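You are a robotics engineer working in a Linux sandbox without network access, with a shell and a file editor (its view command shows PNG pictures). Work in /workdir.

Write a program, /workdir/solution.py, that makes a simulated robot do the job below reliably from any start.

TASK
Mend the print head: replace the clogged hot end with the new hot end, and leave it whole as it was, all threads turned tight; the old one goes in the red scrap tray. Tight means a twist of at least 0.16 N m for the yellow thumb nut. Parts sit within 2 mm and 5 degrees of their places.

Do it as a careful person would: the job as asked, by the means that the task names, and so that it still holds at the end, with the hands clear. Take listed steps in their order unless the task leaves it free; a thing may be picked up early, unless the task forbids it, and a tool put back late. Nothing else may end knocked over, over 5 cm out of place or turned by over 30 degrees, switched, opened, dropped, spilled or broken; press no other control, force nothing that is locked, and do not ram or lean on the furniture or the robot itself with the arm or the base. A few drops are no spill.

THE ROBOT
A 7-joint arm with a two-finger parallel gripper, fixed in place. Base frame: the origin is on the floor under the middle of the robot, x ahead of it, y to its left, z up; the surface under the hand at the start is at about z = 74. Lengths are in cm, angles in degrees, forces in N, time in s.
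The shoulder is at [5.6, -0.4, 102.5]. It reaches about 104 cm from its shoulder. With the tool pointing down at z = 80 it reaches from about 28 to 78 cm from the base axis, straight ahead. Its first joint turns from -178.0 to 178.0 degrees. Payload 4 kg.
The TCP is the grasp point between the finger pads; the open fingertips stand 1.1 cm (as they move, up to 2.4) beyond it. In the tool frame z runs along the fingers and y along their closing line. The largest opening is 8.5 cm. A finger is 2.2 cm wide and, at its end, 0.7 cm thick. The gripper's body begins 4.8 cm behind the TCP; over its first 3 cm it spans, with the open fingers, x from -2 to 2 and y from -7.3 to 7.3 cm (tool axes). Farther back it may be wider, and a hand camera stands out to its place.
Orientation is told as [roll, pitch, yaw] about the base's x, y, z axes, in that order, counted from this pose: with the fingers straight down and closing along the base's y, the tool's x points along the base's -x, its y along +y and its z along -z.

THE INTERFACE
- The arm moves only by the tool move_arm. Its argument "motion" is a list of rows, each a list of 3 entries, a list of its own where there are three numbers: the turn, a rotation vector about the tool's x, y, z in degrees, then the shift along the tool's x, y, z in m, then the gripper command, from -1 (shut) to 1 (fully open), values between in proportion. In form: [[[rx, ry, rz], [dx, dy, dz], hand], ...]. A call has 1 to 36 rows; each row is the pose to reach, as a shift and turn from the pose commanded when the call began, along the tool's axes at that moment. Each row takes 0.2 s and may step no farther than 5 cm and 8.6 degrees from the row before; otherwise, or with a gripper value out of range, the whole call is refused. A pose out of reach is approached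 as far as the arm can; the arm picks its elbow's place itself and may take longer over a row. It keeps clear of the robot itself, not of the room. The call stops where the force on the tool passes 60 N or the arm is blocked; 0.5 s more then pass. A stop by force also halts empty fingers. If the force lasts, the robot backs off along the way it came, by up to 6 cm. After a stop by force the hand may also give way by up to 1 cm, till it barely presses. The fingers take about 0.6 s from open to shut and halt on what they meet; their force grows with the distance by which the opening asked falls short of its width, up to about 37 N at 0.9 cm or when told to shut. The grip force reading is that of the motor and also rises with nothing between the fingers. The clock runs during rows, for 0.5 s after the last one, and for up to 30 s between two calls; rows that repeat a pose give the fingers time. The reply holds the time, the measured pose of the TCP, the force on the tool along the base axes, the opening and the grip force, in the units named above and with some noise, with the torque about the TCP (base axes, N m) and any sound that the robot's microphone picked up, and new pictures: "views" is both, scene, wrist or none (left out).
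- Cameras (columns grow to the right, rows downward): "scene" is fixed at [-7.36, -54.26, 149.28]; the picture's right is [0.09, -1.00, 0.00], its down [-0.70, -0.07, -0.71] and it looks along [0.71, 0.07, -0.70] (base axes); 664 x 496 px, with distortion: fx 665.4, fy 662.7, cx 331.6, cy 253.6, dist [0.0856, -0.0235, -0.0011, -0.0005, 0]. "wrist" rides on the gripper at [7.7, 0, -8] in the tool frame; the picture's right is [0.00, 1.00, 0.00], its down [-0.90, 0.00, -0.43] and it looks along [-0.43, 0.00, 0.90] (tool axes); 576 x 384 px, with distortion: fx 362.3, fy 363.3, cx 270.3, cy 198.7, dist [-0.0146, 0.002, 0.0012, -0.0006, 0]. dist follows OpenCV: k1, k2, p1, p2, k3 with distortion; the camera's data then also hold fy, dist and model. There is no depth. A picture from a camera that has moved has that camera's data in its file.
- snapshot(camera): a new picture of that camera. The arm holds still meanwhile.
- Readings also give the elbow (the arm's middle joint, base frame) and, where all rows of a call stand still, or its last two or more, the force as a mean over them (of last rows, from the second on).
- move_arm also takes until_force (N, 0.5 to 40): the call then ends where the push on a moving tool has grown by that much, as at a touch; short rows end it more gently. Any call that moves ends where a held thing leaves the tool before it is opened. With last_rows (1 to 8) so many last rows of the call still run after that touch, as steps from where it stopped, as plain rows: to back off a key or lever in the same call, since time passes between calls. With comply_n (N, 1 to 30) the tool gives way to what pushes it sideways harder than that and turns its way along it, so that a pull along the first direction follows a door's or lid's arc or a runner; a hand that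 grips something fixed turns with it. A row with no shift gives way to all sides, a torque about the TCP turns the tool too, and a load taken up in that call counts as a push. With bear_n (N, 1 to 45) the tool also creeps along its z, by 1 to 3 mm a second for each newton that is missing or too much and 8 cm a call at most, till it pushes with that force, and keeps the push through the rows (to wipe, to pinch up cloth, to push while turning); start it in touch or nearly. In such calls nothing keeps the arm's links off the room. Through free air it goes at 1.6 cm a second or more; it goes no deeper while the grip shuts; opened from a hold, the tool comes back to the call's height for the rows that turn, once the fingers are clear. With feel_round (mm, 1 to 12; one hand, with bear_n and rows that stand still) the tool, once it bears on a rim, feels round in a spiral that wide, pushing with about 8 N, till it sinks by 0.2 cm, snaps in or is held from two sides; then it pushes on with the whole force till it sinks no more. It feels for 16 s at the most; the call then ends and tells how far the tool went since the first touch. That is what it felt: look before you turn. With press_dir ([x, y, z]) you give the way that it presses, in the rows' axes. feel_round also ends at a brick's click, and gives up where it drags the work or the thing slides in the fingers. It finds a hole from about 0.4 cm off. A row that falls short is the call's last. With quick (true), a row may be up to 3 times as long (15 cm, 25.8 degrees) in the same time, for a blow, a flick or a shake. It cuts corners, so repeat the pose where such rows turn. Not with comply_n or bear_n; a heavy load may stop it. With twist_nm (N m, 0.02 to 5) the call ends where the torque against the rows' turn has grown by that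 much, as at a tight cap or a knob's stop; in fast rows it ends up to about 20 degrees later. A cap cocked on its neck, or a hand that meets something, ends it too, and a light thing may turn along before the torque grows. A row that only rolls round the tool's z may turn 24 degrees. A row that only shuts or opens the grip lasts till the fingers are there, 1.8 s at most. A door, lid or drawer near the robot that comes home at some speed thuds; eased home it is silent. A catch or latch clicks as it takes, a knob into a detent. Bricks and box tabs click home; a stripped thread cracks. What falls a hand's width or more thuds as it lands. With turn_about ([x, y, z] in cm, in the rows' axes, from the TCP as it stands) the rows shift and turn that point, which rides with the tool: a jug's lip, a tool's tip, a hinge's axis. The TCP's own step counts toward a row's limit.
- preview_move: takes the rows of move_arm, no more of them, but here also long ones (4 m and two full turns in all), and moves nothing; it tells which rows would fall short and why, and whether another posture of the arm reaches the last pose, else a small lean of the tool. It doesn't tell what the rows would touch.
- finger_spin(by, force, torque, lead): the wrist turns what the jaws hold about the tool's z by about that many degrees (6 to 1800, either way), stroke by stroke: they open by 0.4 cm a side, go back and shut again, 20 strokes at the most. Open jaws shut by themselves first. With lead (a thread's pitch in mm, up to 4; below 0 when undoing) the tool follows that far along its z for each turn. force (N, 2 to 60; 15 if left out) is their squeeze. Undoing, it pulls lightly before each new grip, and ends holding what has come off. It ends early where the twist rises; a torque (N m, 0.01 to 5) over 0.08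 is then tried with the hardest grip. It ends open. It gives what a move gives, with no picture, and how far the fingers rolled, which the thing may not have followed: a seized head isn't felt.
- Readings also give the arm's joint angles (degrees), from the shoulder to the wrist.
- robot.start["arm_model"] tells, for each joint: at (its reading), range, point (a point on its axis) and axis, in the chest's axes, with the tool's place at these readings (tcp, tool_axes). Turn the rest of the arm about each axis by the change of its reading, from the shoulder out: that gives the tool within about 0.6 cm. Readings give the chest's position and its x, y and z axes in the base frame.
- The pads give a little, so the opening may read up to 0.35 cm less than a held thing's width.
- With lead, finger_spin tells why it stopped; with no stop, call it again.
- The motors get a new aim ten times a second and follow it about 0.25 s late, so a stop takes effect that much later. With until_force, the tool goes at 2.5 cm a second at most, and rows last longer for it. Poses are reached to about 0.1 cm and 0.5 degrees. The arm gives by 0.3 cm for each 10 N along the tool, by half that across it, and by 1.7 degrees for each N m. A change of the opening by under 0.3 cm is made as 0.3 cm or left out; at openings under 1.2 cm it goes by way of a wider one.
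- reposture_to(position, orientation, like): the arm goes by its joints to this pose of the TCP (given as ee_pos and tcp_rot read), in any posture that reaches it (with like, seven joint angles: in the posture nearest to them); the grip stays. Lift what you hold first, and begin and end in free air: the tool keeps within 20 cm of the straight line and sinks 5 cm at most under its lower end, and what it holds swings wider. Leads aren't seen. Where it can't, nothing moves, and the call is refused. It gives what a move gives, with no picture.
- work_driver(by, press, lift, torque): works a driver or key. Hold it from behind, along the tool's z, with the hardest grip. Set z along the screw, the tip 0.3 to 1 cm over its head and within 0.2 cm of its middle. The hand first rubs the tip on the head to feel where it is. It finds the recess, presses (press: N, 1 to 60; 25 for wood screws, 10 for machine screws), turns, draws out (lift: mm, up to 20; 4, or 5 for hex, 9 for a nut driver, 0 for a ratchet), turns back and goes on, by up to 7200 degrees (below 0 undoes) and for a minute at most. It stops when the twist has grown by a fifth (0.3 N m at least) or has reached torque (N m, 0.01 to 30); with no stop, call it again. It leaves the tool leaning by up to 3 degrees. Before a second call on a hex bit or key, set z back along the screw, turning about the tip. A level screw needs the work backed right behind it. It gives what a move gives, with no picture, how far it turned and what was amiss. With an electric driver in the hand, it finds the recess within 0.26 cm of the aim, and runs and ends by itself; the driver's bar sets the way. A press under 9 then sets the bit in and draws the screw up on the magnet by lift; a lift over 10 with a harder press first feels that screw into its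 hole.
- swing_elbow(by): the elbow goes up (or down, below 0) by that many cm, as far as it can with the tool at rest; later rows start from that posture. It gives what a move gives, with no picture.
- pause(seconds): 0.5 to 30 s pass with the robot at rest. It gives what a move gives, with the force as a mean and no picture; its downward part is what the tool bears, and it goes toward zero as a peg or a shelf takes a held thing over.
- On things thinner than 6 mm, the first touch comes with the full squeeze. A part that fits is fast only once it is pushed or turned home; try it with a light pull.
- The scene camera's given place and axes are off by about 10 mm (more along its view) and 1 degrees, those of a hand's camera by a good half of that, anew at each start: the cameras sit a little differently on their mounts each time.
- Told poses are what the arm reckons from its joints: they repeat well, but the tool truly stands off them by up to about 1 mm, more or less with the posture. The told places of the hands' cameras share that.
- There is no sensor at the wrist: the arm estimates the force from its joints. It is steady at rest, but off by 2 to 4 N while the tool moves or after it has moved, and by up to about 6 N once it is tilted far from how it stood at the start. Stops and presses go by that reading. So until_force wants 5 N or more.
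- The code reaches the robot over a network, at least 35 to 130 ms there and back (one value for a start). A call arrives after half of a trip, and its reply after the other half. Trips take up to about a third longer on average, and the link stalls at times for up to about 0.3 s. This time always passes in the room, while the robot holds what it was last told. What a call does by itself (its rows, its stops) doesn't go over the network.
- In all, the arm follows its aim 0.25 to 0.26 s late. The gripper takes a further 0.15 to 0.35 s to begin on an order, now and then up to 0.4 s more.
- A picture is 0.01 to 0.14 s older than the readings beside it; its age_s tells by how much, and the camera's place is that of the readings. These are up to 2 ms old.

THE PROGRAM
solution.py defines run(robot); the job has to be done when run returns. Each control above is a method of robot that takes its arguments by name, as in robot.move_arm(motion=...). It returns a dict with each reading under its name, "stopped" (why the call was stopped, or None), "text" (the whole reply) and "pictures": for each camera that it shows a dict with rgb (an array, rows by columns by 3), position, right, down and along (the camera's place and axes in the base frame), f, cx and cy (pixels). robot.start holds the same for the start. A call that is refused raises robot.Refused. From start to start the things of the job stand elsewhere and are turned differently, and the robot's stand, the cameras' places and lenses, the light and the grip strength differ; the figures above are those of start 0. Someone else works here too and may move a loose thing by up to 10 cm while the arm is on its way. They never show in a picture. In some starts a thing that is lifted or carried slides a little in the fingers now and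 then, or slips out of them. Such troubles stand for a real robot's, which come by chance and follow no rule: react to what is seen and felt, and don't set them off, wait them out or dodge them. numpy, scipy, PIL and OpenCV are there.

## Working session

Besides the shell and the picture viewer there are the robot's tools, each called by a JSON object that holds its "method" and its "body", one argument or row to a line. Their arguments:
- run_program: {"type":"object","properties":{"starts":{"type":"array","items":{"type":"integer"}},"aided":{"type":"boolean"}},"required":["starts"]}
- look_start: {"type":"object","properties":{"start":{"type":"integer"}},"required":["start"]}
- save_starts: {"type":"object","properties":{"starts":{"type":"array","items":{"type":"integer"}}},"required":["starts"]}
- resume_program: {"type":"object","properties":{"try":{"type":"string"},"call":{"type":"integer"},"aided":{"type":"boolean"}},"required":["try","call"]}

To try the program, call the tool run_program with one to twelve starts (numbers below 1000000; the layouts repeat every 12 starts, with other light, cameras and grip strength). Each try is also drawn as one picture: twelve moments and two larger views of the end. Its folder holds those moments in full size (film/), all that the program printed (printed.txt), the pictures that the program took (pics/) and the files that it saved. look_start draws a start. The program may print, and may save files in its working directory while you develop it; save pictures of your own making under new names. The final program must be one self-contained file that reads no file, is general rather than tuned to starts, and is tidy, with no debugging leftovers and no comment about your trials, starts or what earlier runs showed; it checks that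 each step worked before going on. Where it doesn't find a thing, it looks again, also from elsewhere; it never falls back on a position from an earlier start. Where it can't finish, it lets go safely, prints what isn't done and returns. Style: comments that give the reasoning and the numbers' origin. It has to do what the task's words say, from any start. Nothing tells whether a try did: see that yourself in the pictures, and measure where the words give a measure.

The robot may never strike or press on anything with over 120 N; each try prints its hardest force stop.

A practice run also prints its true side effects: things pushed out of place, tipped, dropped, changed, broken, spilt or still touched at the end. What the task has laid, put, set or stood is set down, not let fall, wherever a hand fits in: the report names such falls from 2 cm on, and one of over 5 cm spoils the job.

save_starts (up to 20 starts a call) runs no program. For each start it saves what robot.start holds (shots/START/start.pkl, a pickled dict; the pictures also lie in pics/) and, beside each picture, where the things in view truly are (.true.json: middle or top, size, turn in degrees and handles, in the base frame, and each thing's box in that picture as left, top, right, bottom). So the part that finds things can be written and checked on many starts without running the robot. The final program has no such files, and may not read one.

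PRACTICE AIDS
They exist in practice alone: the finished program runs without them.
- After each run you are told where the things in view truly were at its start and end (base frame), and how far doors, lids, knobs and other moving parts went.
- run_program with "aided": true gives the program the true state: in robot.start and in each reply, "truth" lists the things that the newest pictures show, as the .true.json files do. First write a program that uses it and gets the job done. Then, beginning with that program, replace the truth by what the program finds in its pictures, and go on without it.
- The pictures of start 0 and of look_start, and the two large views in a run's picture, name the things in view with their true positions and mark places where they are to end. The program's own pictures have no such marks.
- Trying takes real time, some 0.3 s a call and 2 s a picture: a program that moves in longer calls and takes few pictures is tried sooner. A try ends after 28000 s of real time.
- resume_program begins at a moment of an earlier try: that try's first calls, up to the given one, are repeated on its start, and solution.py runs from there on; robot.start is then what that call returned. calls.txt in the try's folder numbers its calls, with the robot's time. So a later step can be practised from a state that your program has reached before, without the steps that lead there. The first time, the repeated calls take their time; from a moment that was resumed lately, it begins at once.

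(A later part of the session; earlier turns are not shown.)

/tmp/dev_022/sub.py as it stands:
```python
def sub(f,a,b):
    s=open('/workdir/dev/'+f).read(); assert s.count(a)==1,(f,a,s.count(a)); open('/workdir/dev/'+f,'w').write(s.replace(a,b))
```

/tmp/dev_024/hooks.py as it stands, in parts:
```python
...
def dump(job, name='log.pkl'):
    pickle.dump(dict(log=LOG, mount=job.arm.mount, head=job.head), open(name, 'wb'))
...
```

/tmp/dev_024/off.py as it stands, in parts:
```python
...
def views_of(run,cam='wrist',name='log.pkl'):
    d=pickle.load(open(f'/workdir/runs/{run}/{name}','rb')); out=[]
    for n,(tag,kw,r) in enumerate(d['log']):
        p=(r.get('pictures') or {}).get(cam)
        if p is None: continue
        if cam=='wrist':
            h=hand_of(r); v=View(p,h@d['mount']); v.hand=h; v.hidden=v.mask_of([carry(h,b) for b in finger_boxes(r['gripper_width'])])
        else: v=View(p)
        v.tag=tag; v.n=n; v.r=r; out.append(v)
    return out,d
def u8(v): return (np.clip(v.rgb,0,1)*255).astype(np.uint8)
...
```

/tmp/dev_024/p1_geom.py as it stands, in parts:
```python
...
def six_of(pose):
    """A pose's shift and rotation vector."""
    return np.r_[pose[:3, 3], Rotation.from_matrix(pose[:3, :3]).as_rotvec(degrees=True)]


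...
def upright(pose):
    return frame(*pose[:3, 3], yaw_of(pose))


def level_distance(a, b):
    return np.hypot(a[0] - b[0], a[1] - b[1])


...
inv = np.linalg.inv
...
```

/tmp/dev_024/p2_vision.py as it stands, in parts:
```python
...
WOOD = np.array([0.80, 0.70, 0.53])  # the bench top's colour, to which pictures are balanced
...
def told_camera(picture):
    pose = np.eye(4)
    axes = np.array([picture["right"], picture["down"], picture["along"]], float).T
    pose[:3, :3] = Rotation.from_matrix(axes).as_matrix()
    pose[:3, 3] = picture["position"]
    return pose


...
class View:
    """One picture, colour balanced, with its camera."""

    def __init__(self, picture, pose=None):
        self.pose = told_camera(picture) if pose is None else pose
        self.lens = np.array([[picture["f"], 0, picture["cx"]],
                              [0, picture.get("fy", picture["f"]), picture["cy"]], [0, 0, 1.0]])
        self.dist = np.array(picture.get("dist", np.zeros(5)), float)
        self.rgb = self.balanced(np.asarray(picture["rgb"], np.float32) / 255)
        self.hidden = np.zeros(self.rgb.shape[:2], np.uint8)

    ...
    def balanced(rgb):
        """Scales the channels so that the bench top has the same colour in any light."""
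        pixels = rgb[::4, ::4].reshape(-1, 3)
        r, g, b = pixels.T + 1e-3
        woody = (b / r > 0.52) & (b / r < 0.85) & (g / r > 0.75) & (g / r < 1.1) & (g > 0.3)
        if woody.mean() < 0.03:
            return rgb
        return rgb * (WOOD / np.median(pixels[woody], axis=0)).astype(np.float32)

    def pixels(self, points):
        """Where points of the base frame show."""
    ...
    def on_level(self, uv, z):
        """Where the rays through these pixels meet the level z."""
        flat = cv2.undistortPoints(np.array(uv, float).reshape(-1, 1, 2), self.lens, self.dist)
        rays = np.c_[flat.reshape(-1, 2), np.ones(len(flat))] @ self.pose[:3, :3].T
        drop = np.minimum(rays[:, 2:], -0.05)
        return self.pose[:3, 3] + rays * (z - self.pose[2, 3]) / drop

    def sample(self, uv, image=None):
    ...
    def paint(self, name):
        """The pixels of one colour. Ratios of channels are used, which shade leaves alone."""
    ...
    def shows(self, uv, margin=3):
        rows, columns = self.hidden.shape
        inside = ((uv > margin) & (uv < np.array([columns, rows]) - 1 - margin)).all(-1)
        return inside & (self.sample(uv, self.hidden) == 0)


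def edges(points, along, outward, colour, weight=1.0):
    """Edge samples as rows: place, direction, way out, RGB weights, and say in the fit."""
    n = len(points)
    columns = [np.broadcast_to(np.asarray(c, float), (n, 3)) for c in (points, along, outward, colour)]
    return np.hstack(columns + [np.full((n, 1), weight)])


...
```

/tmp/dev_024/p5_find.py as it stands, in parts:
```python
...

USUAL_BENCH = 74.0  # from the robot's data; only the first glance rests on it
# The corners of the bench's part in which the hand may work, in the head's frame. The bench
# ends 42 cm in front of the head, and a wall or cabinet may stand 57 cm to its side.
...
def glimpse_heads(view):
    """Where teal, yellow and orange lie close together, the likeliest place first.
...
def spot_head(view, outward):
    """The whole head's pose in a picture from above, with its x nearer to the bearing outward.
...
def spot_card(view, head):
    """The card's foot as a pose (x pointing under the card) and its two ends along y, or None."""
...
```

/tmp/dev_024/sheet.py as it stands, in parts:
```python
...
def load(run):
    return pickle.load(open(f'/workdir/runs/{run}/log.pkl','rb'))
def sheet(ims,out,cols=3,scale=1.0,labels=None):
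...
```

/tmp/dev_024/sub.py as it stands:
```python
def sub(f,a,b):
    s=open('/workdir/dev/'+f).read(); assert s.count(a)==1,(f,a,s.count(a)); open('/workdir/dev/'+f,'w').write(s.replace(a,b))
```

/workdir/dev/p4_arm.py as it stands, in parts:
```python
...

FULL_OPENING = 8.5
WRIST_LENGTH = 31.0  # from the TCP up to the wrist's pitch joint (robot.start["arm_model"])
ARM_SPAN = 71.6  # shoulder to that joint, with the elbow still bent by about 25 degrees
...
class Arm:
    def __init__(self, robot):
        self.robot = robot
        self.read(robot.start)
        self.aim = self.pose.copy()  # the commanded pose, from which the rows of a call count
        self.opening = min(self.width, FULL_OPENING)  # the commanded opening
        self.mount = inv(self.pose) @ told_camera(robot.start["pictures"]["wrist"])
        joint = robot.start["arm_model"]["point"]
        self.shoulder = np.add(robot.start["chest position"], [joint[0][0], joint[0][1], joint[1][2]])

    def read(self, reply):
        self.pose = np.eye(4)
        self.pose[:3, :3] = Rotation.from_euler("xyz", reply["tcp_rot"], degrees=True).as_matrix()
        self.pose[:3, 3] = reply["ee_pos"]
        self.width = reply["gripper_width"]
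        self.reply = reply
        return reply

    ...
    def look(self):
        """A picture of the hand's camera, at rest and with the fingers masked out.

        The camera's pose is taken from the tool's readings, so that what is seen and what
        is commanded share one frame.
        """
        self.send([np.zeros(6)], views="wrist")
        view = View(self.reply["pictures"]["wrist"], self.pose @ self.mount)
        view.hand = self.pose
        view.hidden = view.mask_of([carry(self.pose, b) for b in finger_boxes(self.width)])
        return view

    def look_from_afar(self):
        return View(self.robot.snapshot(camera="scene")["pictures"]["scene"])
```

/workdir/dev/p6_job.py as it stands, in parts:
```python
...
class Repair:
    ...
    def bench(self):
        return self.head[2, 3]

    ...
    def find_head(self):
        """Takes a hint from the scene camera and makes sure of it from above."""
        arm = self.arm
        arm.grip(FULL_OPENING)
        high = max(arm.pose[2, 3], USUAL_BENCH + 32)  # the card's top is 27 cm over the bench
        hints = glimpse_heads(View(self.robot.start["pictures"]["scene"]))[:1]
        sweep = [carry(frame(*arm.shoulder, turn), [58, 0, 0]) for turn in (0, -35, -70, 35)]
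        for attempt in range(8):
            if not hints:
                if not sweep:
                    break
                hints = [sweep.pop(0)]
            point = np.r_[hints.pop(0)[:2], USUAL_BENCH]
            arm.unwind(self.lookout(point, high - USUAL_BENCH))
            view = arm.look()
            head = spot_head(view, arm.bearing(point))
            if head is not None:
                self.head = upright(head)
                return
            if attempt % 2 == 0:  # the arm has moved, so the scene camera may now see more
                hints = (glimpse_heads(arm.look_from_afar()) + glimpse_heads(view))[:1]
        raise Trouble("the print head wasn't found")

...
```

View /tmp/a.png

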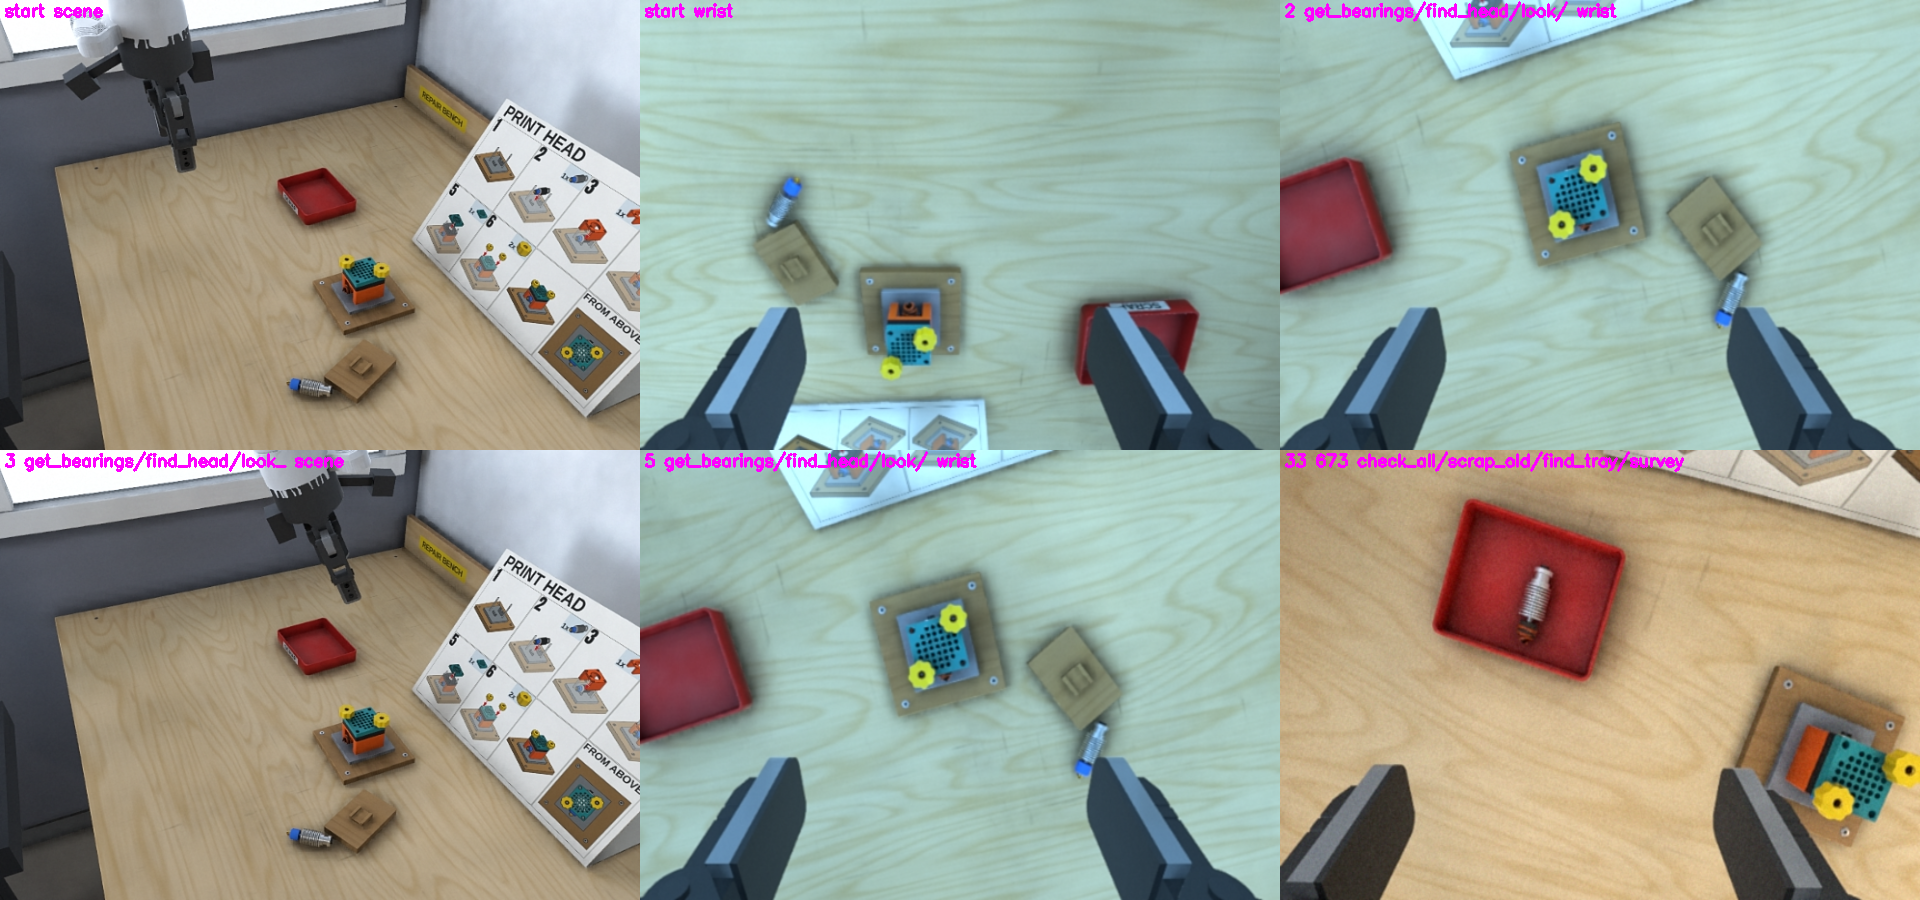

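{"method": "save_starts", "body": {
  "starts": [1000,1001,1002,1003,1004,1005,1006,1007,1008,1009,1010,1011,1012,1013,1014,1015,1016,1017,1018,1019]
}}

```text
shots/1000: start.pkl, pics/000_scene.true.json, pics/000_wrist.true.json
shots/1001: start.pkl, pics/000_scene.true.json, pics/000_wrist.true.json
shots/1002: start.pkl, pics/000_scene.true.json, pics/000_wrist.true.json
shots/1003: start.pkl, pics/000_scene.true.json, pics/000_wrist.true.json
shots/1004: start.pkl, pics/000_scene.true.json, pics/000_wrist.true.json
shots/1005: start.pkl, pics/000_scene.true.json, pics/000_wrist.true.json
shots/1006: start.pkl, pics/000_scene.true.json, pics/000_wrist.true.json
shots/1007: start.pkl, pics/000_scene.true.json, pics/000_wrist.true.json
shots/1008: start.pkl, pics/000_scene.true.json, pics/000_wrist.true.json
shots/1009: start.pkl, pics/000_scene.true.json, pics/000_wrist.true.json
shots/1010: start.pkl, pics/000_scene.true.json, pics/000_wrist.true.json
shots/1011: start.pkl, pics/000_scene.true.json, pics/000_wrist.true.json
shots/1012: start.pkl, pics/000_scene.true.json, pics/000_wrist.true.json
shots/1013: start.pkl, pics/000_scene.true.json, pics/000_wrist.true.json
shots/1014: start.pkl, pics/000_scene.true.json, pics/000_wrist.true.json
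shots/1015: start.pkl, pics/000_scene.true.json, pics/000_wrist.true.json
shots/1016: start.pkl, pics/000_scene.true.json, pics/000_wrist.true.json
shots/1017: start.pkl, pics/000_scene.true.json, pics/000_wrist.true.json
shots/1018: start.pkl, pics/000_scene.true.json, pics/000_wrist.true.json
shots/1019: start.pkl, pics/000_scene.true.json, pics/000_wrist.true.json
```

{"method": "save_starts", "body": {
  "starts": [1020,1021,1022,1023,1024,1025,1026,1027,1028,1029,1030,1031,1032,1033,1034,1035,1036,1037,1038,1039]
}}

```text
shots/1020: start.pkl, pics/000_scene.true.json, pics/000_wrist.true.json
shots/1021: start.pkl, pics/000_scene.true.json, pics/000_wrist.true.json
shots/1022: start.pkl, pics/000_scene.true.json, pics/000_wrist.true.json
shots/1023: start.pkl, pics/000_scene.true.json, pics/000_wrist.true.json
shots/1024: start.pkl, pics/000_scene.true.json, pics/000_wrist.true.json
shots/1025: start.pkl, pics/000_scene.true.json, pics/000_wrist.true.json
shots/1026: start.pkl, pics/000_scene.true.json, pics/000_wrist.true.json
shots/1027: start.pkl, pics/000_scene.true.json, pics/000_wrist.true.json
shots/1028: start.pkl, pics/000_scene.true.json, pics/000_wrist.true.json
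shots/1029: start.pkl, pics/000_scene.true.json, pics/000_wrist.true.json
shots/1030: start.pkl, pics/000_scene.true.json, pics/000_wrist.true.json
shots/1031: start.pkl, pics/000_scene.true.json, pics/000_wrist.true.json
shots/1032: start.pkl, pics/000_scene.true.json, pics/000_wrist.true.json
shots/1033: start.pkl, pics/000_scene.true.json, pics/000_wrist.true.json
shots/1034: start.pkl, pics/000_scene.true.json, pics/000_wrist.true.json
shots/1035: start.pkl, pics/000_scene.true.json, pics/000_wrist.true.json
shots/1036: start.pkl, pics/000_scene.true.json, pics/000_wrist.true.json
shots/1037: start.pkl, pics/000_scene.true.json, pics/000_wrist.true.json
shots/1038: start.pkl, pics/000_scene.true.json, pics/000_wrist.true.json
shots/1039: start.pkl, pics/000_scene.true.json, pics/000_wrist.true.json
```

{"method": "save_starts", "body": {
  "starts": [1040,1041,1042,1043,1044,1045,1046,1047,1048,1049,1050,1051,1052,1053,1054,1055,1056,1057,1058,1059]
}}

```text
shots/1040: start.pkl, pics/000_scene.true.json, pics/000_wrist.true.json
shots/1041: start.pkl, pics/000_scene.true.json, pics/000_wrist.true.json
shots/1042: start.pkl, pics/000_scene.true.json, pics/000_wrist.true.json
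shots/1043: start.pkl, pics/000_scene.true.json, pics/000_wrist.true.json
shots/1044: start.pkl, pics/000_scene.true.json, pics/000_wrist.true.json
shots/1045: start.pkl, pics/000_scene.true.json, pics/000_wrist.true.json
shots/1046: start.pkl, pics/000_scene.true.json, pics/000_wrist.true.json
shots/1047: start.pkl, pics/000_scene.true.json, pics/000_wrist.true.json
shots/1048: start.pkl, pics/000_scene.true.json, pics/000_wrist.true.json
shots/1049: start.pkl, pics/000_scene.true.json, pics/000_wrist.true.json
shots/1050: start.pkl, pics/000_scene.true.json, pics/000_wrist.true.json
shots/1051: start.pkl, pics/000_scene.true.json, pics/000_wrist.true.json
shots/1052: start.pkl, pics/000_scene.true.json, pics/000_wrist.true.json
shots/1053: start.pkl, pics/000_scene.true.json, pics/000_wrist.true.json
shots/1054: start.pkl, pics/000_scene.true.json, pics/000_wrist.true.json
shots/1055: start.pkl, pics/000_scene.true.json, pics/000_wrist.true.json
shots/1056: start.pkl, pics/000_scene.true.json, pics/000_wrist.true.json
shots/1057: start.pkl, pics/000_scene.true.json, pics/000_wrist.true.json
shots/1058: start.pkl, pics/000_scene.true.json, pics/000_wrist.true.json
shots/1059: start.pkl, pics/000_scene.true.json, pics/000_wrist.true.json
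```

```bash
cd /workdir; ls shots | wc -l; cat > /tmp/w1.py <<'E'
exec(open('/tmp/g.py').read())
import glob
S={}
for f in glob.glob('shots/*/start.pkl'): S[int(f.split('/')[1])]=pickle.load(open(f,'rb'))
for f in glob.glob('runs/024*/log.pkl'): S[int(f.split('start')[1].split('/')[0])]=pickle.load(open(f,'rb'))['log'][0][2]
pickle.dump({k:{c:v['pictures'][c] for c in ('scene','wrist')} for k,v in S.items()},open('/tmp/starts.pkl','wb'))
rows=[]
for k in sorted(S):
    p=np.asarray(S[k]['pictures']['wrist']['rgb'],float)/255
    m=np.median(p[:250].reshape(-1,3),0); rows.append((k,m[1],m[1]/m[0],m[2]/m[0]))
R=np.array(rows); print(len(R)); print(np.percentile(R[:,1:],[0,5,25,50,75,95,100],axis=0))
o=np.argsort(R[:,3]); print(R[o[:4]]); print(R[o[-8:]]); b=np.argsort(R[:,1]); print(R[b[:3]],R[b[-3:]])
pick=list(R[o[:2],0])+list(R[o[-4:],0])+list(R[b[:3],0])+list(R[b[-3:],0])
sheet([np.asarray(S[int(k)]['pictures']['wrist']['rgb'],np.uint8) for k in pick],'/tmp/a.png',4,0.75,[str(int(k)) for k in pick])
E
python3 /tmp/w1.py
```

```text
72
84
[[0.318 0.822 0.589]
 [0.486 0.837 0.622]
 [0.552 0.869 0.652]
 [0.584 0.881 0.679]
 [0.632 0.9   0.711]
 [0.733 0.943 0.775]
 [0.757 1.194 1.125]]
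[[1022.       0.525    0.848    0.589]
 [1001.       0.51     0.828    0.605]
 [1021.       0.557    0.835    0.612]
 [   5.       0.557    0.84     0.621]]
[[  28.       0.518    0.917    0.743]
 [1005.       0.608    0.934    0.753]
 [1046.       0.569    0.929    0.756]
 [1020.       0.733    0.944    0.778]
 [  10.       0.318    0.953    0.8  ]
 [1008.       0.455    1.       0.931]
 [1047.       0.537    1.03     1.   ]
 [  29.       0.749    1.194    1.125]]
[[  10.       0.318    0.953    0.8  ]
 [1018.       0.38     0.822    0.627]
 [1008.       0.455    1.       0.931]] [[  29.       0.749    1.194    1.125]
 [1050.       0.753    0.885    0.687]
 [1030.       0.757    0.923    0.718]]
```

View /tmp/a.png

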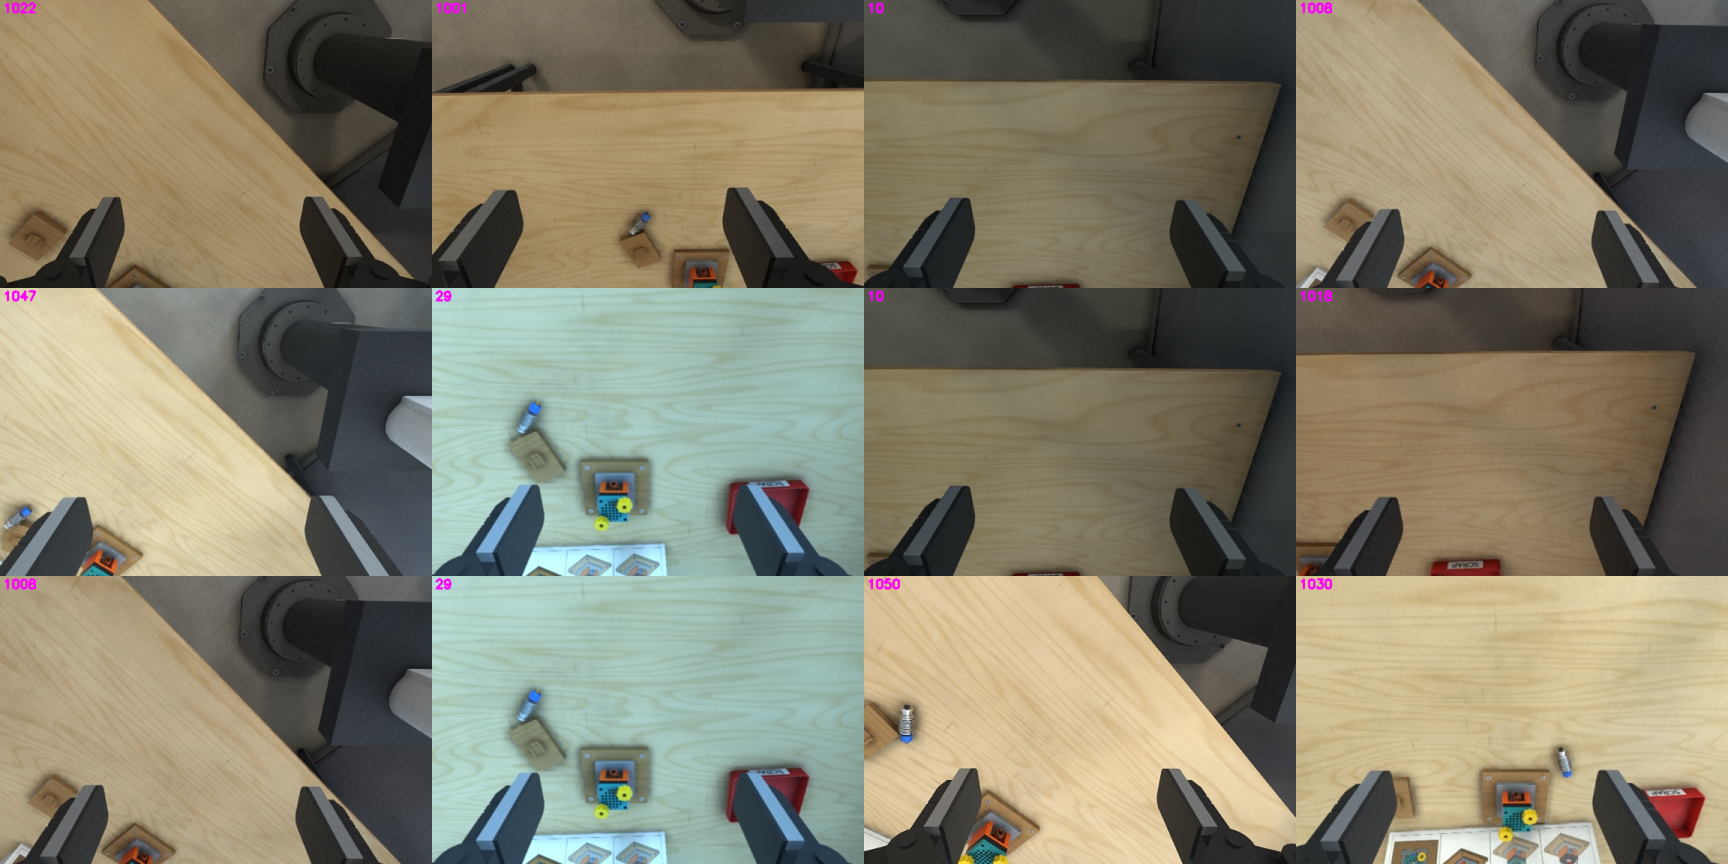

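```bash
cd /workdir; cat > /tmp/w2.py <<'E'
exec(open('/tmp/g.py').read())
import glob
d=pickle.load(open('runs/024_start29/log.pkl','rb'))
for tag,kw,r in d['log']:
    p=(r.get('pictures') or {}).get('wrist')
    if p:
        a=np.asarray(p['rgb'],float).reshape(-1,3)/255; m=np.median(a[a[:,1]>np.percentile(a[:,1],55)],0); print(tag[:3],np.round([m[1],m[1]/m[0],m[2]/m[0]],2),end='; ')
print()
S={}
for f in glob.glob('shots/*/start.pkl'): S[int(f.split('/')[1])]=pickle.load(open(f,'rb'))
for f in glob.glob('runs/024*/log.pkl'): S[int(f.split('start')[1].split('/')[0])]=pickle.load(open(f,'rb'))['log'][0][2]
for cam in ('wrist','scene'):
    rows=[]
    for k in sorted(S):
        p=S[k]['pictures'][cam]; v=View(p); raw=np.asarray(p['rgb'],np.float32)/255
        x,y=S[k]['ee_pos'][:2]; g=np.linspace(-15,15,31)
        pts=np.array([(x+a,y+b,74) for a in g for b in g]); uv=v.pixels(pts); ok=v.shows(uv)
        c=v.sample(uv[ok],raw); c=c[c[:,1]>=np.median(c[:,1])]; m=np.median(c,0)
        old=WOOD/np.median((v.rgb/np.maximum(raw,1e-3))[raw.min(2)>.1],0)
        rows.append((k,ok.mean(),m[1],m[1]/m[0],m[2]/m[0],m[1]/old[1],m[1]/m[0]/(old[1]/old[0]),m[2]/m[0]/(old[2]/old[0])))
    R=np.array(rows); print(cam); print(np.percentile(R[:,1:],[0,5,50,95,100],axis=0)); o=np.argsort(R[:,4]); print(R[o[:2]]); print(R[o[-4:]])
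E
python3 /tmp/w2.py
```

```text
sta [0.79 1.2  1.13]; 2 g [0.81 1.2  1.14]; 5 g [0.79 1.2  1.14]; 7 g [0.78 1.2  1.14]; 10  [0.75 1.2  1.14]; 12  [0.76 1.2  1.15]; 15  [0.72 1.2  1.15]; 17  [0.8  1.19 1.13]; 20  [0.82 1.2  1.14]; 21  [0.77 1.2  1.15]; 
wrist
[[0.806 0.467 0.836 0.617 1.006 0.992 0.982]
 [0.806 0.526 0.852 0.636 1.013 0.998 1.003]
 [0.806 0.619 0.888 0.693 1.042 1.006 1.02 ]
 [0.839 0.778 0.935 0.754 1.07  1.013 1.036]
 [0.839 0.816 1.199 1.136 1.115 1.371 1.715]]
[[1001.       0.839    0.578    0.864    0.617    1.038    0.998    1.002]
 [1021.       0.806    0.573    0.845    0.627    1.037    1.007    1.022]]
[[1005.       0.809    0.626    0.935    0.764    1.043    1.008    1.016]
 [1046.       0.806    0.601    0.929    0.775    1.088    1.008    1.032]
 [1020.       0.806    0.764    0.954    0.798    1.02     1.004    1.003]
 [  29.       0.806    0.781    1.199    1.136    1.115    1.371    1.715]]
scene
[[0.007 0.47  0.795 0.616 0.991 0.995 0.994]
 [0.245 0.526 0.846 0.624 1.008 1.    1.005]
 [0.946 0.611 0.882 0.691 1.059 1.009 1.028]
 [1.    0.711 0.921 0.744 1.105 1.02  1.06 ]
 [1.    0.768 0.992 0.826 1.16  1.025 1.073]]
[[1030.       0.399    0.623    0.834    0.616    1.074    0.997    1.   ]
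 [1037.       1.       0.631    0.795    0.617    1.038    0.995    1.005]]
[[  29.       1.       0.613    0.906    0.745    1.048    1.009    1.022]
 [1002.       0.298    0.688    0.926    0.751    1.057    1.009    1.022]
 [1024.       1.       0.565    0.925    0.752    1.007    1.009    1.029]
 [1020.       0.604    0.572    0.992    0.826    1.039    1.01     1.027]]
```

```bash
cd /workdir; python3 - <<'E'
import sys; sys.path.insert(0,'dev')
from sub import sub
sub('p2_vision.py','''    def __init__(self, picture, pose=None):
''','''    def __init__(self, picture, gains=1.0, pose=None):
''')
sub('p2_vision.py','''self.balanced(np.asarray(picture["rgb"], np.float32) / 255)''','''self.balanced(np.asarray(picture["rgb"], np.float32) * gains / 255)''')
sub('p2_vision.py','''        """Scales the channels so that the bench top has the same colour in any light."""
''','''        """Trims the channels so that the bench top has the same colour in light and in shade."""
''')
sub('p2_vision.py','''def edges(points, along, outward, colour, weight=1.0):
''','''def colour_gains(picture, point):
    """The factors that undo a camera's colour cast, from a picture of the bench round point.

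    Of the third of the picture that is nearest to point, the darkest 40 % are left out as
    fingers, floor or shade; most of the rest is bench.
    """
    rgb = np.asarray(picture["rgb"], np.float32)[::4, ::4] / 255
    uv = 4 * np.indices(rgb.shape[:2])[::-1].reshape(2, -1).T
    distances = np.linalg.norm(View(picture).on_level(uv, point[2]) - point, axis=1)
    near = rgb.reshape(-1, 3)[distances <= np.percentile(distances, 33)]
    return np.float32(WOOD / np.median(near[near[:, 1] >= np.percentile(near[:, 1], 40)], axis=0))


def edges(points, along, outward, colour, weight=1.0):
''')
sub('p4_arm.py','''        self.mount = inv(self.pose) @ told_camera(robot.start["pictures"]["wrist"])
''','''        pictures, below = robot.start["pictures"], np.r_[self.pose[:2, 3], USUAL_BENCH]
        self.gains = {camera: colour_gains(picture, below) for camera, picture in pictures.items()}
        self.mount = inv(self.pose) @ told_camera(pictures["wrist"])
''')
sub('p4_arm.py','''View(self.reply["pictures"]["wrist"], self.pose @ self.mount)''','''View(self.reply["pictures"]["wrist"], self.gains["wrist"], self.pose @ self.mount)''')
sub('p4_arm.py','''["pictures"]["scene"])''','''["pictures"]["scene"], self.gains["scene"])''')
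sub('p6_job.py','''View(self.robot.start["pictures"]["scene"])''','''View(self.robot.start["pictures"]["scene"], arm.gains["scene"])''')
sub('p5_find.py','''USUAL_BENCH = 74.0  # from the robot's data; only the first glance rests on it
''','')
sub('p4_arm.py','''FULL_OPENING = 8.5
''','''USUAL_BENCH = 74.0  # under the hand at first, by the robot's data; only the first glance rests on it
FULL_OPENING = 8.5
''')
sub('off.py','''    d=pickle.load(open(f'/workdir/runs/{run}/{name}','rb')); out=[]
''','''    d=pickle.load(open(f'/workdir/runs/{run}/{name}','rb')); out=[]
    s=d['log'][0][2]; G=colour_gains(s['pictures'][cam],np.r_[s['ee_pos'][:2],74]) if 'arm_model' in s and cam in s['pictures'] else 1.0
''')
sub('off.py',"View(p,h@d['mount'])","View(p,G,h@d['mount'])")
sub('off.py',"else: v=View(p)","else: v=View(p,G)")
E
cat > /tmp/w3.py <<'E'
exec(open('/tmp/g.py').read())
import glob,json
S={}
for f in glob.glob('shots/*/start.pkl'): S[int(f.split('/')[1])]=pickle.load(open(f,'rb'))
for f in glob.glob('runs/024*/log.pkl'): S[int(f.split('start')[1].split('/')[0])]=pickle.load(open(f,'rb'))['log'][0][2]
for cam in ('wrist','scene'):
    rows=[]
    for k in sorted(S):
        p=S[k]['pictures'][cam]; raw=np.asarray(p['rgb'],np.float32)/255
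        G=colour_gains(p,np.r_[S[k]['ee_pos'][:2],74]); ok=raw.min(2)>.1
        new=np.median((View(p,G).rgb/np.maximum(raw,1e-3))[ok],0); old=np.median((View(p).rgb/np.maximum(raw,1e-3))[ok],0)
        a=G/new; b=new/old
        rows.append((k,a[1],a[1]/a[0],a[2]/a[0],b[1],b[1]/b[0],b[2]/b[0]))
    R=np.array(rows); print(cam); print(np.percentile(R[:,1:],[0,2,50,98,100],axis=0)); print(R[np.argsort(R[:,3])[:3]])
miss=[]
for k in sorted(S):
    f=f'shots/{k}/pics/000_scene.true.json'
    if not os.path.exists(f): continue
    T=json.load(open(f)); T=T if isinstance(T,list) else T.get('things',T)
    g=[t for t in T if 'grille' in t['name']]
    p=S[k]['pictures']['scene']; h=glimpse_heads(View(p,colour_gains(p,np.r_[S[k]['ee_pos'][:2],74])))
    if not g or not h or level_distance(h[0],g[0].get('centre',g[0].get('middle')))>5: miss.append((k,len(g),len(h)))
print('glimpse misses',miss)
V,d=views_of('024_start29'); v=V[1]
print('head',spot_head(v,0))
ims=[u8(v)]
im=np.zeros_like(ims[0])
for n,c in dict(bench=(110,90,50),white=(255,255,255),steel=None,teal=(0,200,200),yellow=(255,255,0),orange=(255,128,0),red=(255,0,0),blue=(0,0,255),black=(120,0,120)).items():
    if c: im[v.paint(n)>0]=c
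ims.append(im); ims.append(cv2.cvtColor(v.paint('steel')*255,cv2.COLOR_GRAY2RGB))
sheet(ims,'/tmp/a.png',3,1)
E
python3 /tmp/w3.py
```

```text
wrist
[[0.915 0.987 0.966 0.935 0.728 0.585]
 [0.924 0.987 0.969 0.993 0.994 0.992]
 [0.965 0.997 0.986 1.    1.    1.   ]
 [0.996 1.005 1.012 1.014 1.006 1.009]
 [1.006 1.009 1.022 1.045 1.007 1.01 ]]
[[1055.       0.953    0.99     0.966    1.       1.       1.   ]
 [   8.       0.943    0.989    0.969    1.       1.       1.   ]
 [1019.       0.946    0.987    0.969    1.       1.       1.   ]]
scene
[[0.913 0.987 0.97  0.989 0.993 0.986]
 [0.915 0.988 0.97  0.993 0.993 0.99 ]
 [0.958 0.995 0.982 1.    1.    1.   ]
 [1.002 1.006 0.997 1.008 1.007 1.019]
 [1.007 1.007 1.    1.02  1.007 1.022]]
[[1055.       0.97     0.99     0.97     1.       0.993    0.993]
 [1045.       0.952    0.994    0.97     1.       1.       1.   ]
 [1043.       0.962    0.989    0.97     1.       1.       1.   ]]
glimpse misses []
head [[  1.     -0.004  -0.008  69.482]
 [  0.004   1.      0.007 -15.539]
 [  0.008  -0.007   1.     73.717]
 [  0.      0.      0.      1.   ]]
```

View /tmp/a.png

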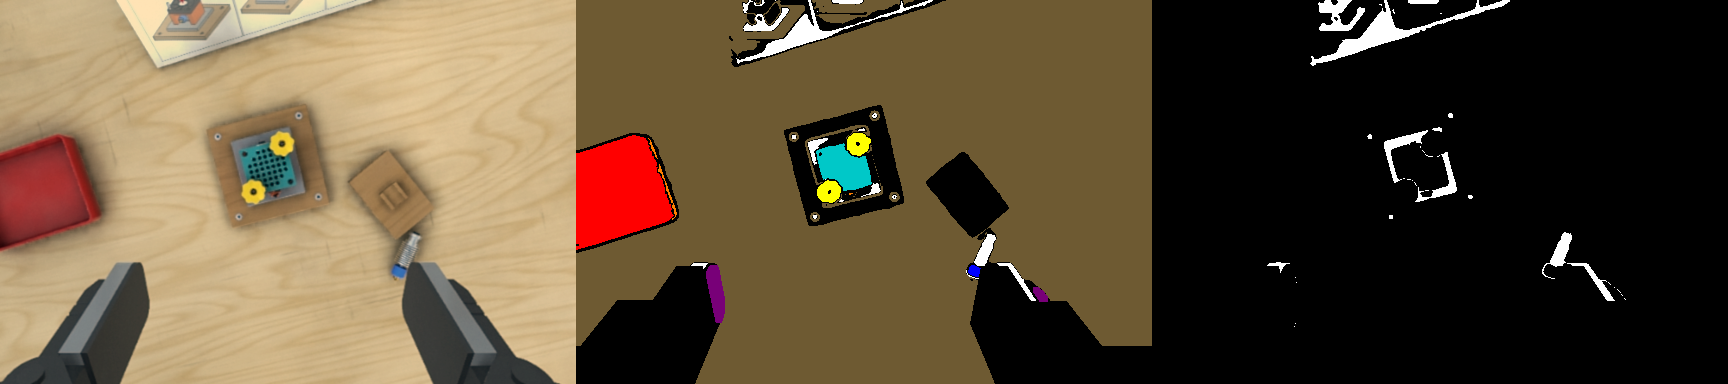

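```bash
cd /workdir; python3 - <<'E'
import sys; sys.path.insert(0,'dev')
from sub import sub
sub('p2_vision.py','''        self.rgb = self.balanced(np.asarray(picture["rgb"], np.float32) * gains / 255)
''','''        raw = np.asarray(picture["rgb"], np.float32) / 255
        rgb = self.balanced(raw * gains)
        # A channel that has run into its limit is raised to the highest, so that white stays white.
        self.rgb = np.where(raw > 0.96, rgb.max(2, keepdims=True), rgb)
''')
E
cat > /tmp/w4.py <<'E'
exec(open('/tmp/g.py').read())
V,d=views_of('024_start29'); v=V[1]; raw=v.r['pictures']['wrist']['rgb']
print([tuple(int(x) for x in raw[r,c]) for r,c in [(10,140),(30,150),(50,165),(15,230),(8,290),(20,280),(5,330)]])
ims=[]
def masks(v):
    im=np.zeros(v.rgb.shape,np.uint8)
    for n,c in dict(bench=(110,90,50),white=(255,255,255),teal=(0,200,200),yellow=(255,255,0),orange=(255,128,0),red=(255,0,0),blue=(0,0,255),black=(120,0,120)).items(): im[v.paint(n)>0]=c
    return im
ims+=[u8(v),masks(v)]
head=upright(spot_head(v,0)); print('card',[None if c is None else np.round(six_of(inv(head)@c[0])[[0,1,5]],1) for c in [spot_card(w,head) for w in V[1:]]])
S=pickle.load(open('/tmp/starts.pkl','rb'))
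cl={k:(np.asarray(p['wrist']['rgb'])>244).any(2).mean() for k,p in S.items()}; top=sorted(cl,key=lambda k:-cl[k])[:6]; print([(k,round(cl[k],2)) for k in top])
for k in top[:2]:
    s=pickle.load(open(f'shots/{k}/start.pkl','rb')) if k>999 or k<12 else pickle.load(open(f'runs/024_start{k}/log.pkl','rb'))['log'][0][2]
    p=s['pictures']['wrist']; w=View(p,colour_gains(p,np.r_[s['ee_pos'][:2],74])); ims+=[u8(w),masks(w)]
sheet(ims,'/tmp/a.png',2,0.8)
E
python3 /tmp/w4.py
```

```text
[(210, 255, 255), (206, 255, 255), (193, 255, 255), (173, 232, 255), (148, 182, 185), (187, 251, 255), (185, 247, 255)]
card [array([15.3,  0.5,  2. ]), array([15.3,  0.5,  2. ]), None, array([15.3,  0.5,  2. ]), None, array([15.4,  0.5,  2. ]), None, array([15.3,  0.5,  2. ]), array([15.3,  0.5,  2. ])]
[(1002, np.float64(0.02)), (29, np.float64(0.02)), (1010, np.float64(0.01)), (1030, np.float64(0.0)), (30, np.float64(0.0)), (1035, np.float64(0.0))]
```

View /tmp/a.png

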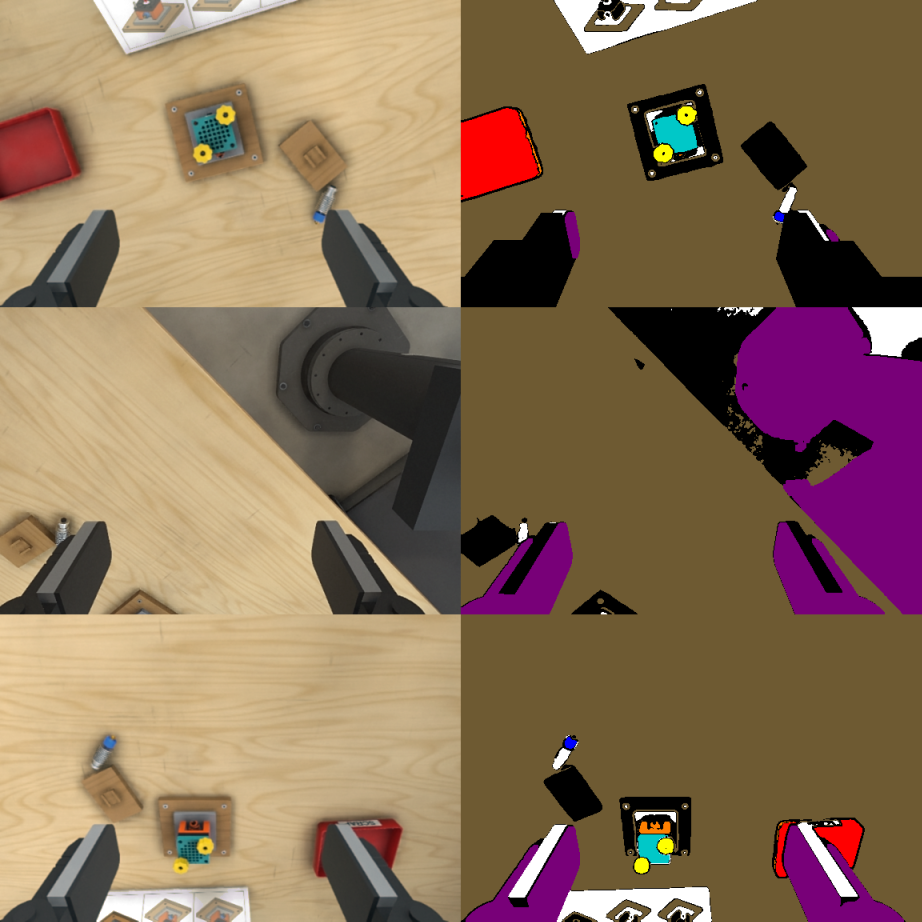

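```bash
cd /workdir; cat > /tmp/m.py <<'E'
import glob,re,sys,numpy as np
from collections import defaultdict
np.set_printoptions(suppress=True,precision=2,linewidth=170)
D=defaultdict(list)
for f in sorted(glob.glob(f'/workdir/runs/{sys.argv[1]}*/notes.txt')):
    L=open(f).read().split('\n'); last=None; run=f.split('/')[3]
    for i,l in enumerate(L):
        s=re.sub(' +',' ',l).replace('near ','').replace('far ','')
        if re.search('SLIPPED|SOUND|width|FAILED',l) or ('STOP' in l and 'spin_tight' not in l) or ('spin' in l and 'None' in l): print(run,s[:130])
        m=re.match(r'\[(\d+)\] (hold|on head|flat) (.*?) ([\d.]+) (\[(.*?)\])?',s)
        if m:
            D['share '+m.group(2),m.group(3)].append(float(m.group(4)))
            if m.group(2)=='on head':
                e=np.array(m.group(6).split(),float)
                if last==m.group(3) or 'clog' in s: D['err',m.group(3)].append(np.linalg.norm(e[:3])); last=None
        m=re.match(r'\[(\d+)\] last look ([\d.]+)',s)
        if m: D['share last',''].append(float(m.group(2)))
        m=re.match(r'\[(\d+)\] in (.*?) (-?[\d.]+|None) ',s)
        if m: D['in',m.group(2)].append(abs(float(m.group(3).replace('None','9')))); last=m.group(2)
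        m=re.match(r'\[(\d+)\] set down (.*?) (-?[\d.]+|None)$',s)
        if m: D['down',m.group(2)].append(abs(float(m.group(3).replace('None','9'))))
        m=re.match(r'\[(\d+)\] pull (-?[\d.]+) \[.*\] ([\d.]+)',s)
        if m: D['pull',m.group(3)].append(float(m.group(2)))
for k in sorted(D):
    v=np.sort(D[k])
    if k[0]=='pull': print(k,len(v),v[v>.02] if k[1]=='0.28' else v)
    else: print(k,len(v),v[:4] if k[0].startswith('share') else v[-4:])
E
python3 /tmp/m.py 024
python3 - <<'E'
import pickle,numpy as np,cv2
np.set_printoptions(suppress=True,precision=2,linewidth=170)
S=pickle.load(open('/tmp/starts.pkl','rb')); R=[]
for k,p in S.items():
    g=np.asarray(p['wrist']['rgb'],np.float32); y=g.mean(2)
    n=np.median(abs(y-cv2.medianBlur(y,3))[y>np.median(y)]+0*1)/np.percentile(y,75)*100
    n=np.std((y-cv2.GaussianBlur(y,(0,0),1.5))[(cv2.GaussianBlur(abs(cv2.Laplacian(cv2.GaussianBlur(y,(0,0),3),-1)),(0,0),3)<0.08)&(y>np.median(y))])/np.percentile(y,75)*100
    f=y[250:]; a=np.hypot(*np.gradient(cv2.GaussianBlur(f,(0,0),.7))); b=np.hypot(*np.gradient(cv2.GaussianBlur(f,(0,0),2.5)))
    R.append((k,n,np.percentile(a,99.5)/np.percentile(b,99.5),np.percentile(y,75),p['wrist']['f']))
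R=np.array(R)
for j,name in enumerate(['noise','sharp','bright','f'],1):
    o=np.argsort(R[:,j]); print(name,'med',round(np.median(R[:,j]),2),'low',[(int(r[0]),round(float(r[j]),2)) for r in R[o[:4]]],'high',[(int(r[0]),round(float(r[j]),2)) for r in R[o[-4:]]])
E
```

```text
024_start25 [254] STOP ['glide', 'move', 'send'] stopped in row 4: the held thing left the tool; the commanded pose is now the measured one
024_start25 [254] SLIPPED cooling fan [-19. -1.949 5.846]
024_start29 [20] FAILED Trouble("the print head wasn't found")
('down', 'clogged hot end') 11 [0.01 0.01 0.05 0.2 ]
('down', 'cooling fan') 10 [0.01 0.03 0.03 0.03]
('down', 'fan grille') 11 [0.01 0.01 0.02 0.02]
('down', 'fan shroud') 13 [0.02 0.02 0.72 0.75]
('down', 'new hot end') 9 [0.02 0.04 0.2  0.25]
('down', 'thumb nut') 24 [0.14 0.23 0.25 0.47]
('err', 'clogged hot end') 11 [0.04 0.04 0.05 0.06]
('err', 'cooling fan') 11 [0.05 0.05 0.06 0.06]
('err', 'fan grille') 11 [0.05 0.06 0.07 0.08]
('err', 'fan shroud') 11 [0.06 0.07 0.07 0.08]
('err', 'new hot end') 11 [0.07 0.08 0.08 0.09]
('err', 'thumb nut') 22 [0.04 0.05 0.05 0.05]
('in', 'cooling fan') 11 [0.01 0.02 0.02 0.02]
('in', 'fan grille') 11 [0.02 0.02 0.02 0.03]
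('in', 'fan shroud') 11 [0.02 0.02 0.04 0.06]
('in', 'new hot end') 12 [0.02 0.02 0.02 0.21]
('in', 'thumb nut') 23 [0.05 0.06 0.06 0.36]
('pull', '0.28') 220 [0.23 0.23 0.23 0.26 0.27 0.27 0.29 0.29 0.29 0.3  0.31 0.31 0.32 0.32 0.33 0.34 0.34 0.34 0.34 0.34 0.35 0.36]
('pull', '0.55') 22 [0.46 0.46 0.49 0.5  0.5  0.52 0.52 0.52 0.53 0.55 0.55 0.56 0.57 0.58 0.58 0.58 0.59 0.59 0.61 0.62 0.63 0.65]
('share flat', 'cooling fan') 12 [0.94 0.97 0.98 0.98]
('share flat', 'fan grille') 11 [0.93 0.94 0.96 0.96]
('share flat', 'fan shroud') 13 [0.99 0.99 0.99 0.99]
('share flat', 'new hot end') 21 [0.59 0.7  0.71 0.8 ]
('share flat', 'thumb nut') 25 [0.81 0.83 0.83 0.83]
('share hold', 'cooling fan') 11 [0.94 0.96 0.96 0.96]
('share hold', 'fan grille') 11 [0.99 1.   1.   1.  ]
('share hold', 'fan shroud') 12 [0.17 0.91 0.95 0.96]
('share hold', 'new hot end') 12 [0.97 0.97 0.97 1.  ]
('share hold', 'thumb nut') 24 [0.24 0.77 0.81 0.83]
('share last', '') 78 [0.   0.03 0.65 0.67]
('share on head', 'clogged hot end') 11 [0.96 0.97 0.97 0.97]
('share on head', 'cooling fan') 24 [0.22 0.25 0.95 0.96]
('share on head', 'fan grille') 22 [0.99 0.99 0.99 0.99]
('share on head', 'fan shroud') 22 [0.85 0.86 0.86 0.86]
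('share on head', 'new hot end') 11 [0.89 0.91 0.92 0.92]
('share on head', 'thumb nut') 44 [0.93 0.93 0.93 0.93]
noise med 0.86 low [(1026, 0.47), (1017, 0.5), (1046, 0.52), (1020, 0.54)] high [(1004, 1.4), (8, 1.41), (1018, 1.44), (1024, 1.47)]
sharp med 2.3 low [(28, 1.91), (1021, 1.92), (1000, 1.94), (1017, 1.94)] high [(1050, 2.68), (1036, 2.7), (11, 2.72), (1044, 2.76)]
bright med 150.0 low [(10, 111.33), (1052, 119.0), (1018, 120.33), (32, 128.67)] high [(1050, 194.67), (1002, 195.0), (1035, 196.67), (1047, 197.67)]
f med 362.3 low [(3, 362.3), (1039, 362.3), (1009, 362.3), (1040, 362.3)] high [(32, 362.3), (34, 362.3), (31, 362.3), (33, 362.3)]
```

```bash
cd /workdir/runs; grep -E -B3 -A4 'set down fan shroud 0\.7[25]|hold .*nut 0\.2|in .*nut -?0\.3' 024*/notes.txt | grep -vE 'lean |CHECK|pull' | sed 's/notes.txt.//; s/  */ /g; s/np.float64//g; s/024_start//' | cut -c1-130; grep -E -A3 'flat new hot end 0\.(5|6|70|71)' 024*/notes.txt | grep -v 'lean '| sed 's/notes.txt.//; s/  */ /g; s/np.float64//g; s/024_start//' | cut -c1-130
```

```text
31/[452] last look 1.0 [-0.016 0.016 0. 0. 0. -0.069]
31/[456] down None [-0.001 -0.005 -0.035 0.1 -0. -0.184]
31/[463] hold fan shroud 0.173 [-0.015 0.011 0.019 -0.022 -0.064 -0.108] [-0.036 0.002 0.014 0.078 -0.064 0.076]
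31/[469] set down fan shroud 0.75
31/[473] spot fan shroud (-12, 14) 0 0.0 0.184
31/[478] set down fan shroud 0.716
31/[503] flat fan shroud 0.995 0.001 1.05
31/[503] located fan shroud True [-11.969 13.956 0. 0. 0. -0.235] 0.0
--
32/[651] last look 0.957 [ 0.002 -0.028 0. 0. 0. -0.077]
32/[657] down None [ 0.064 0.052 0.02 -0. 0.2 0.126]
32/[670] hold far thumb nut 0.83 [-0.033 0. -0.003 -0. -0.014 -0.144] [-0.044 0.011 -0.013 0.4 -0.113 -0.271]
32/[682] in far thumb nut -0.363 [-0.016 0.01 -0.363 -0.1 -0.085 0.097] [0.8, 1.4, 0.4]
32/[689] set down far thumb nut -0.253
32/[703] flat far thumb nut 0.869 0.022 0.3
32/[703] located far thumb nut True [-11.911 -5.986 0. 0. 0. 0.153] 0.0
32/[703] grasp far thumb nut ((0.06), array([-0., 0., 0., 0., 0., 0.]), 3.59, 0, -22) 70
--
34/[535] grasp near thumb nut ((0.01), array([ 0., -0., 0., 0., 0., 0.]), 3.59, 0, -2) 82
34/[539] last look 0.943 [0.005 0.004 0. 0. 0. 0.309]
34/[543] down None [-0.012 -0.014 -0.04 -0.1 0.1 0.045]
34/[550] hold near thumb nut 0.241 [-0.215 0.086 0.002 -0. -0.009 0.149] [-0.256 0.067 0.002 -0.1 0.191 0.103]
34/[556] set down near thumb nut -0.47
34/[570] flat near thumb nut 0.834 0.031 0.3
34/[570] located near thumb nut True [-12.034 0.04 0. 0. 0. -2.884] 0.0
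34/[570] grasp near thumb nut ((0.01), array([0., 0., 0., 0., 0., 0.]), 3.59, 0, -3) 82
27/[317] flat new hot end 0.702 -0.169 -0.2
--
27/[340] flat new hot end 0.707 -0.127 0.0
--
32/[345] flat new hot end 0.589 -0.105 0.1
```

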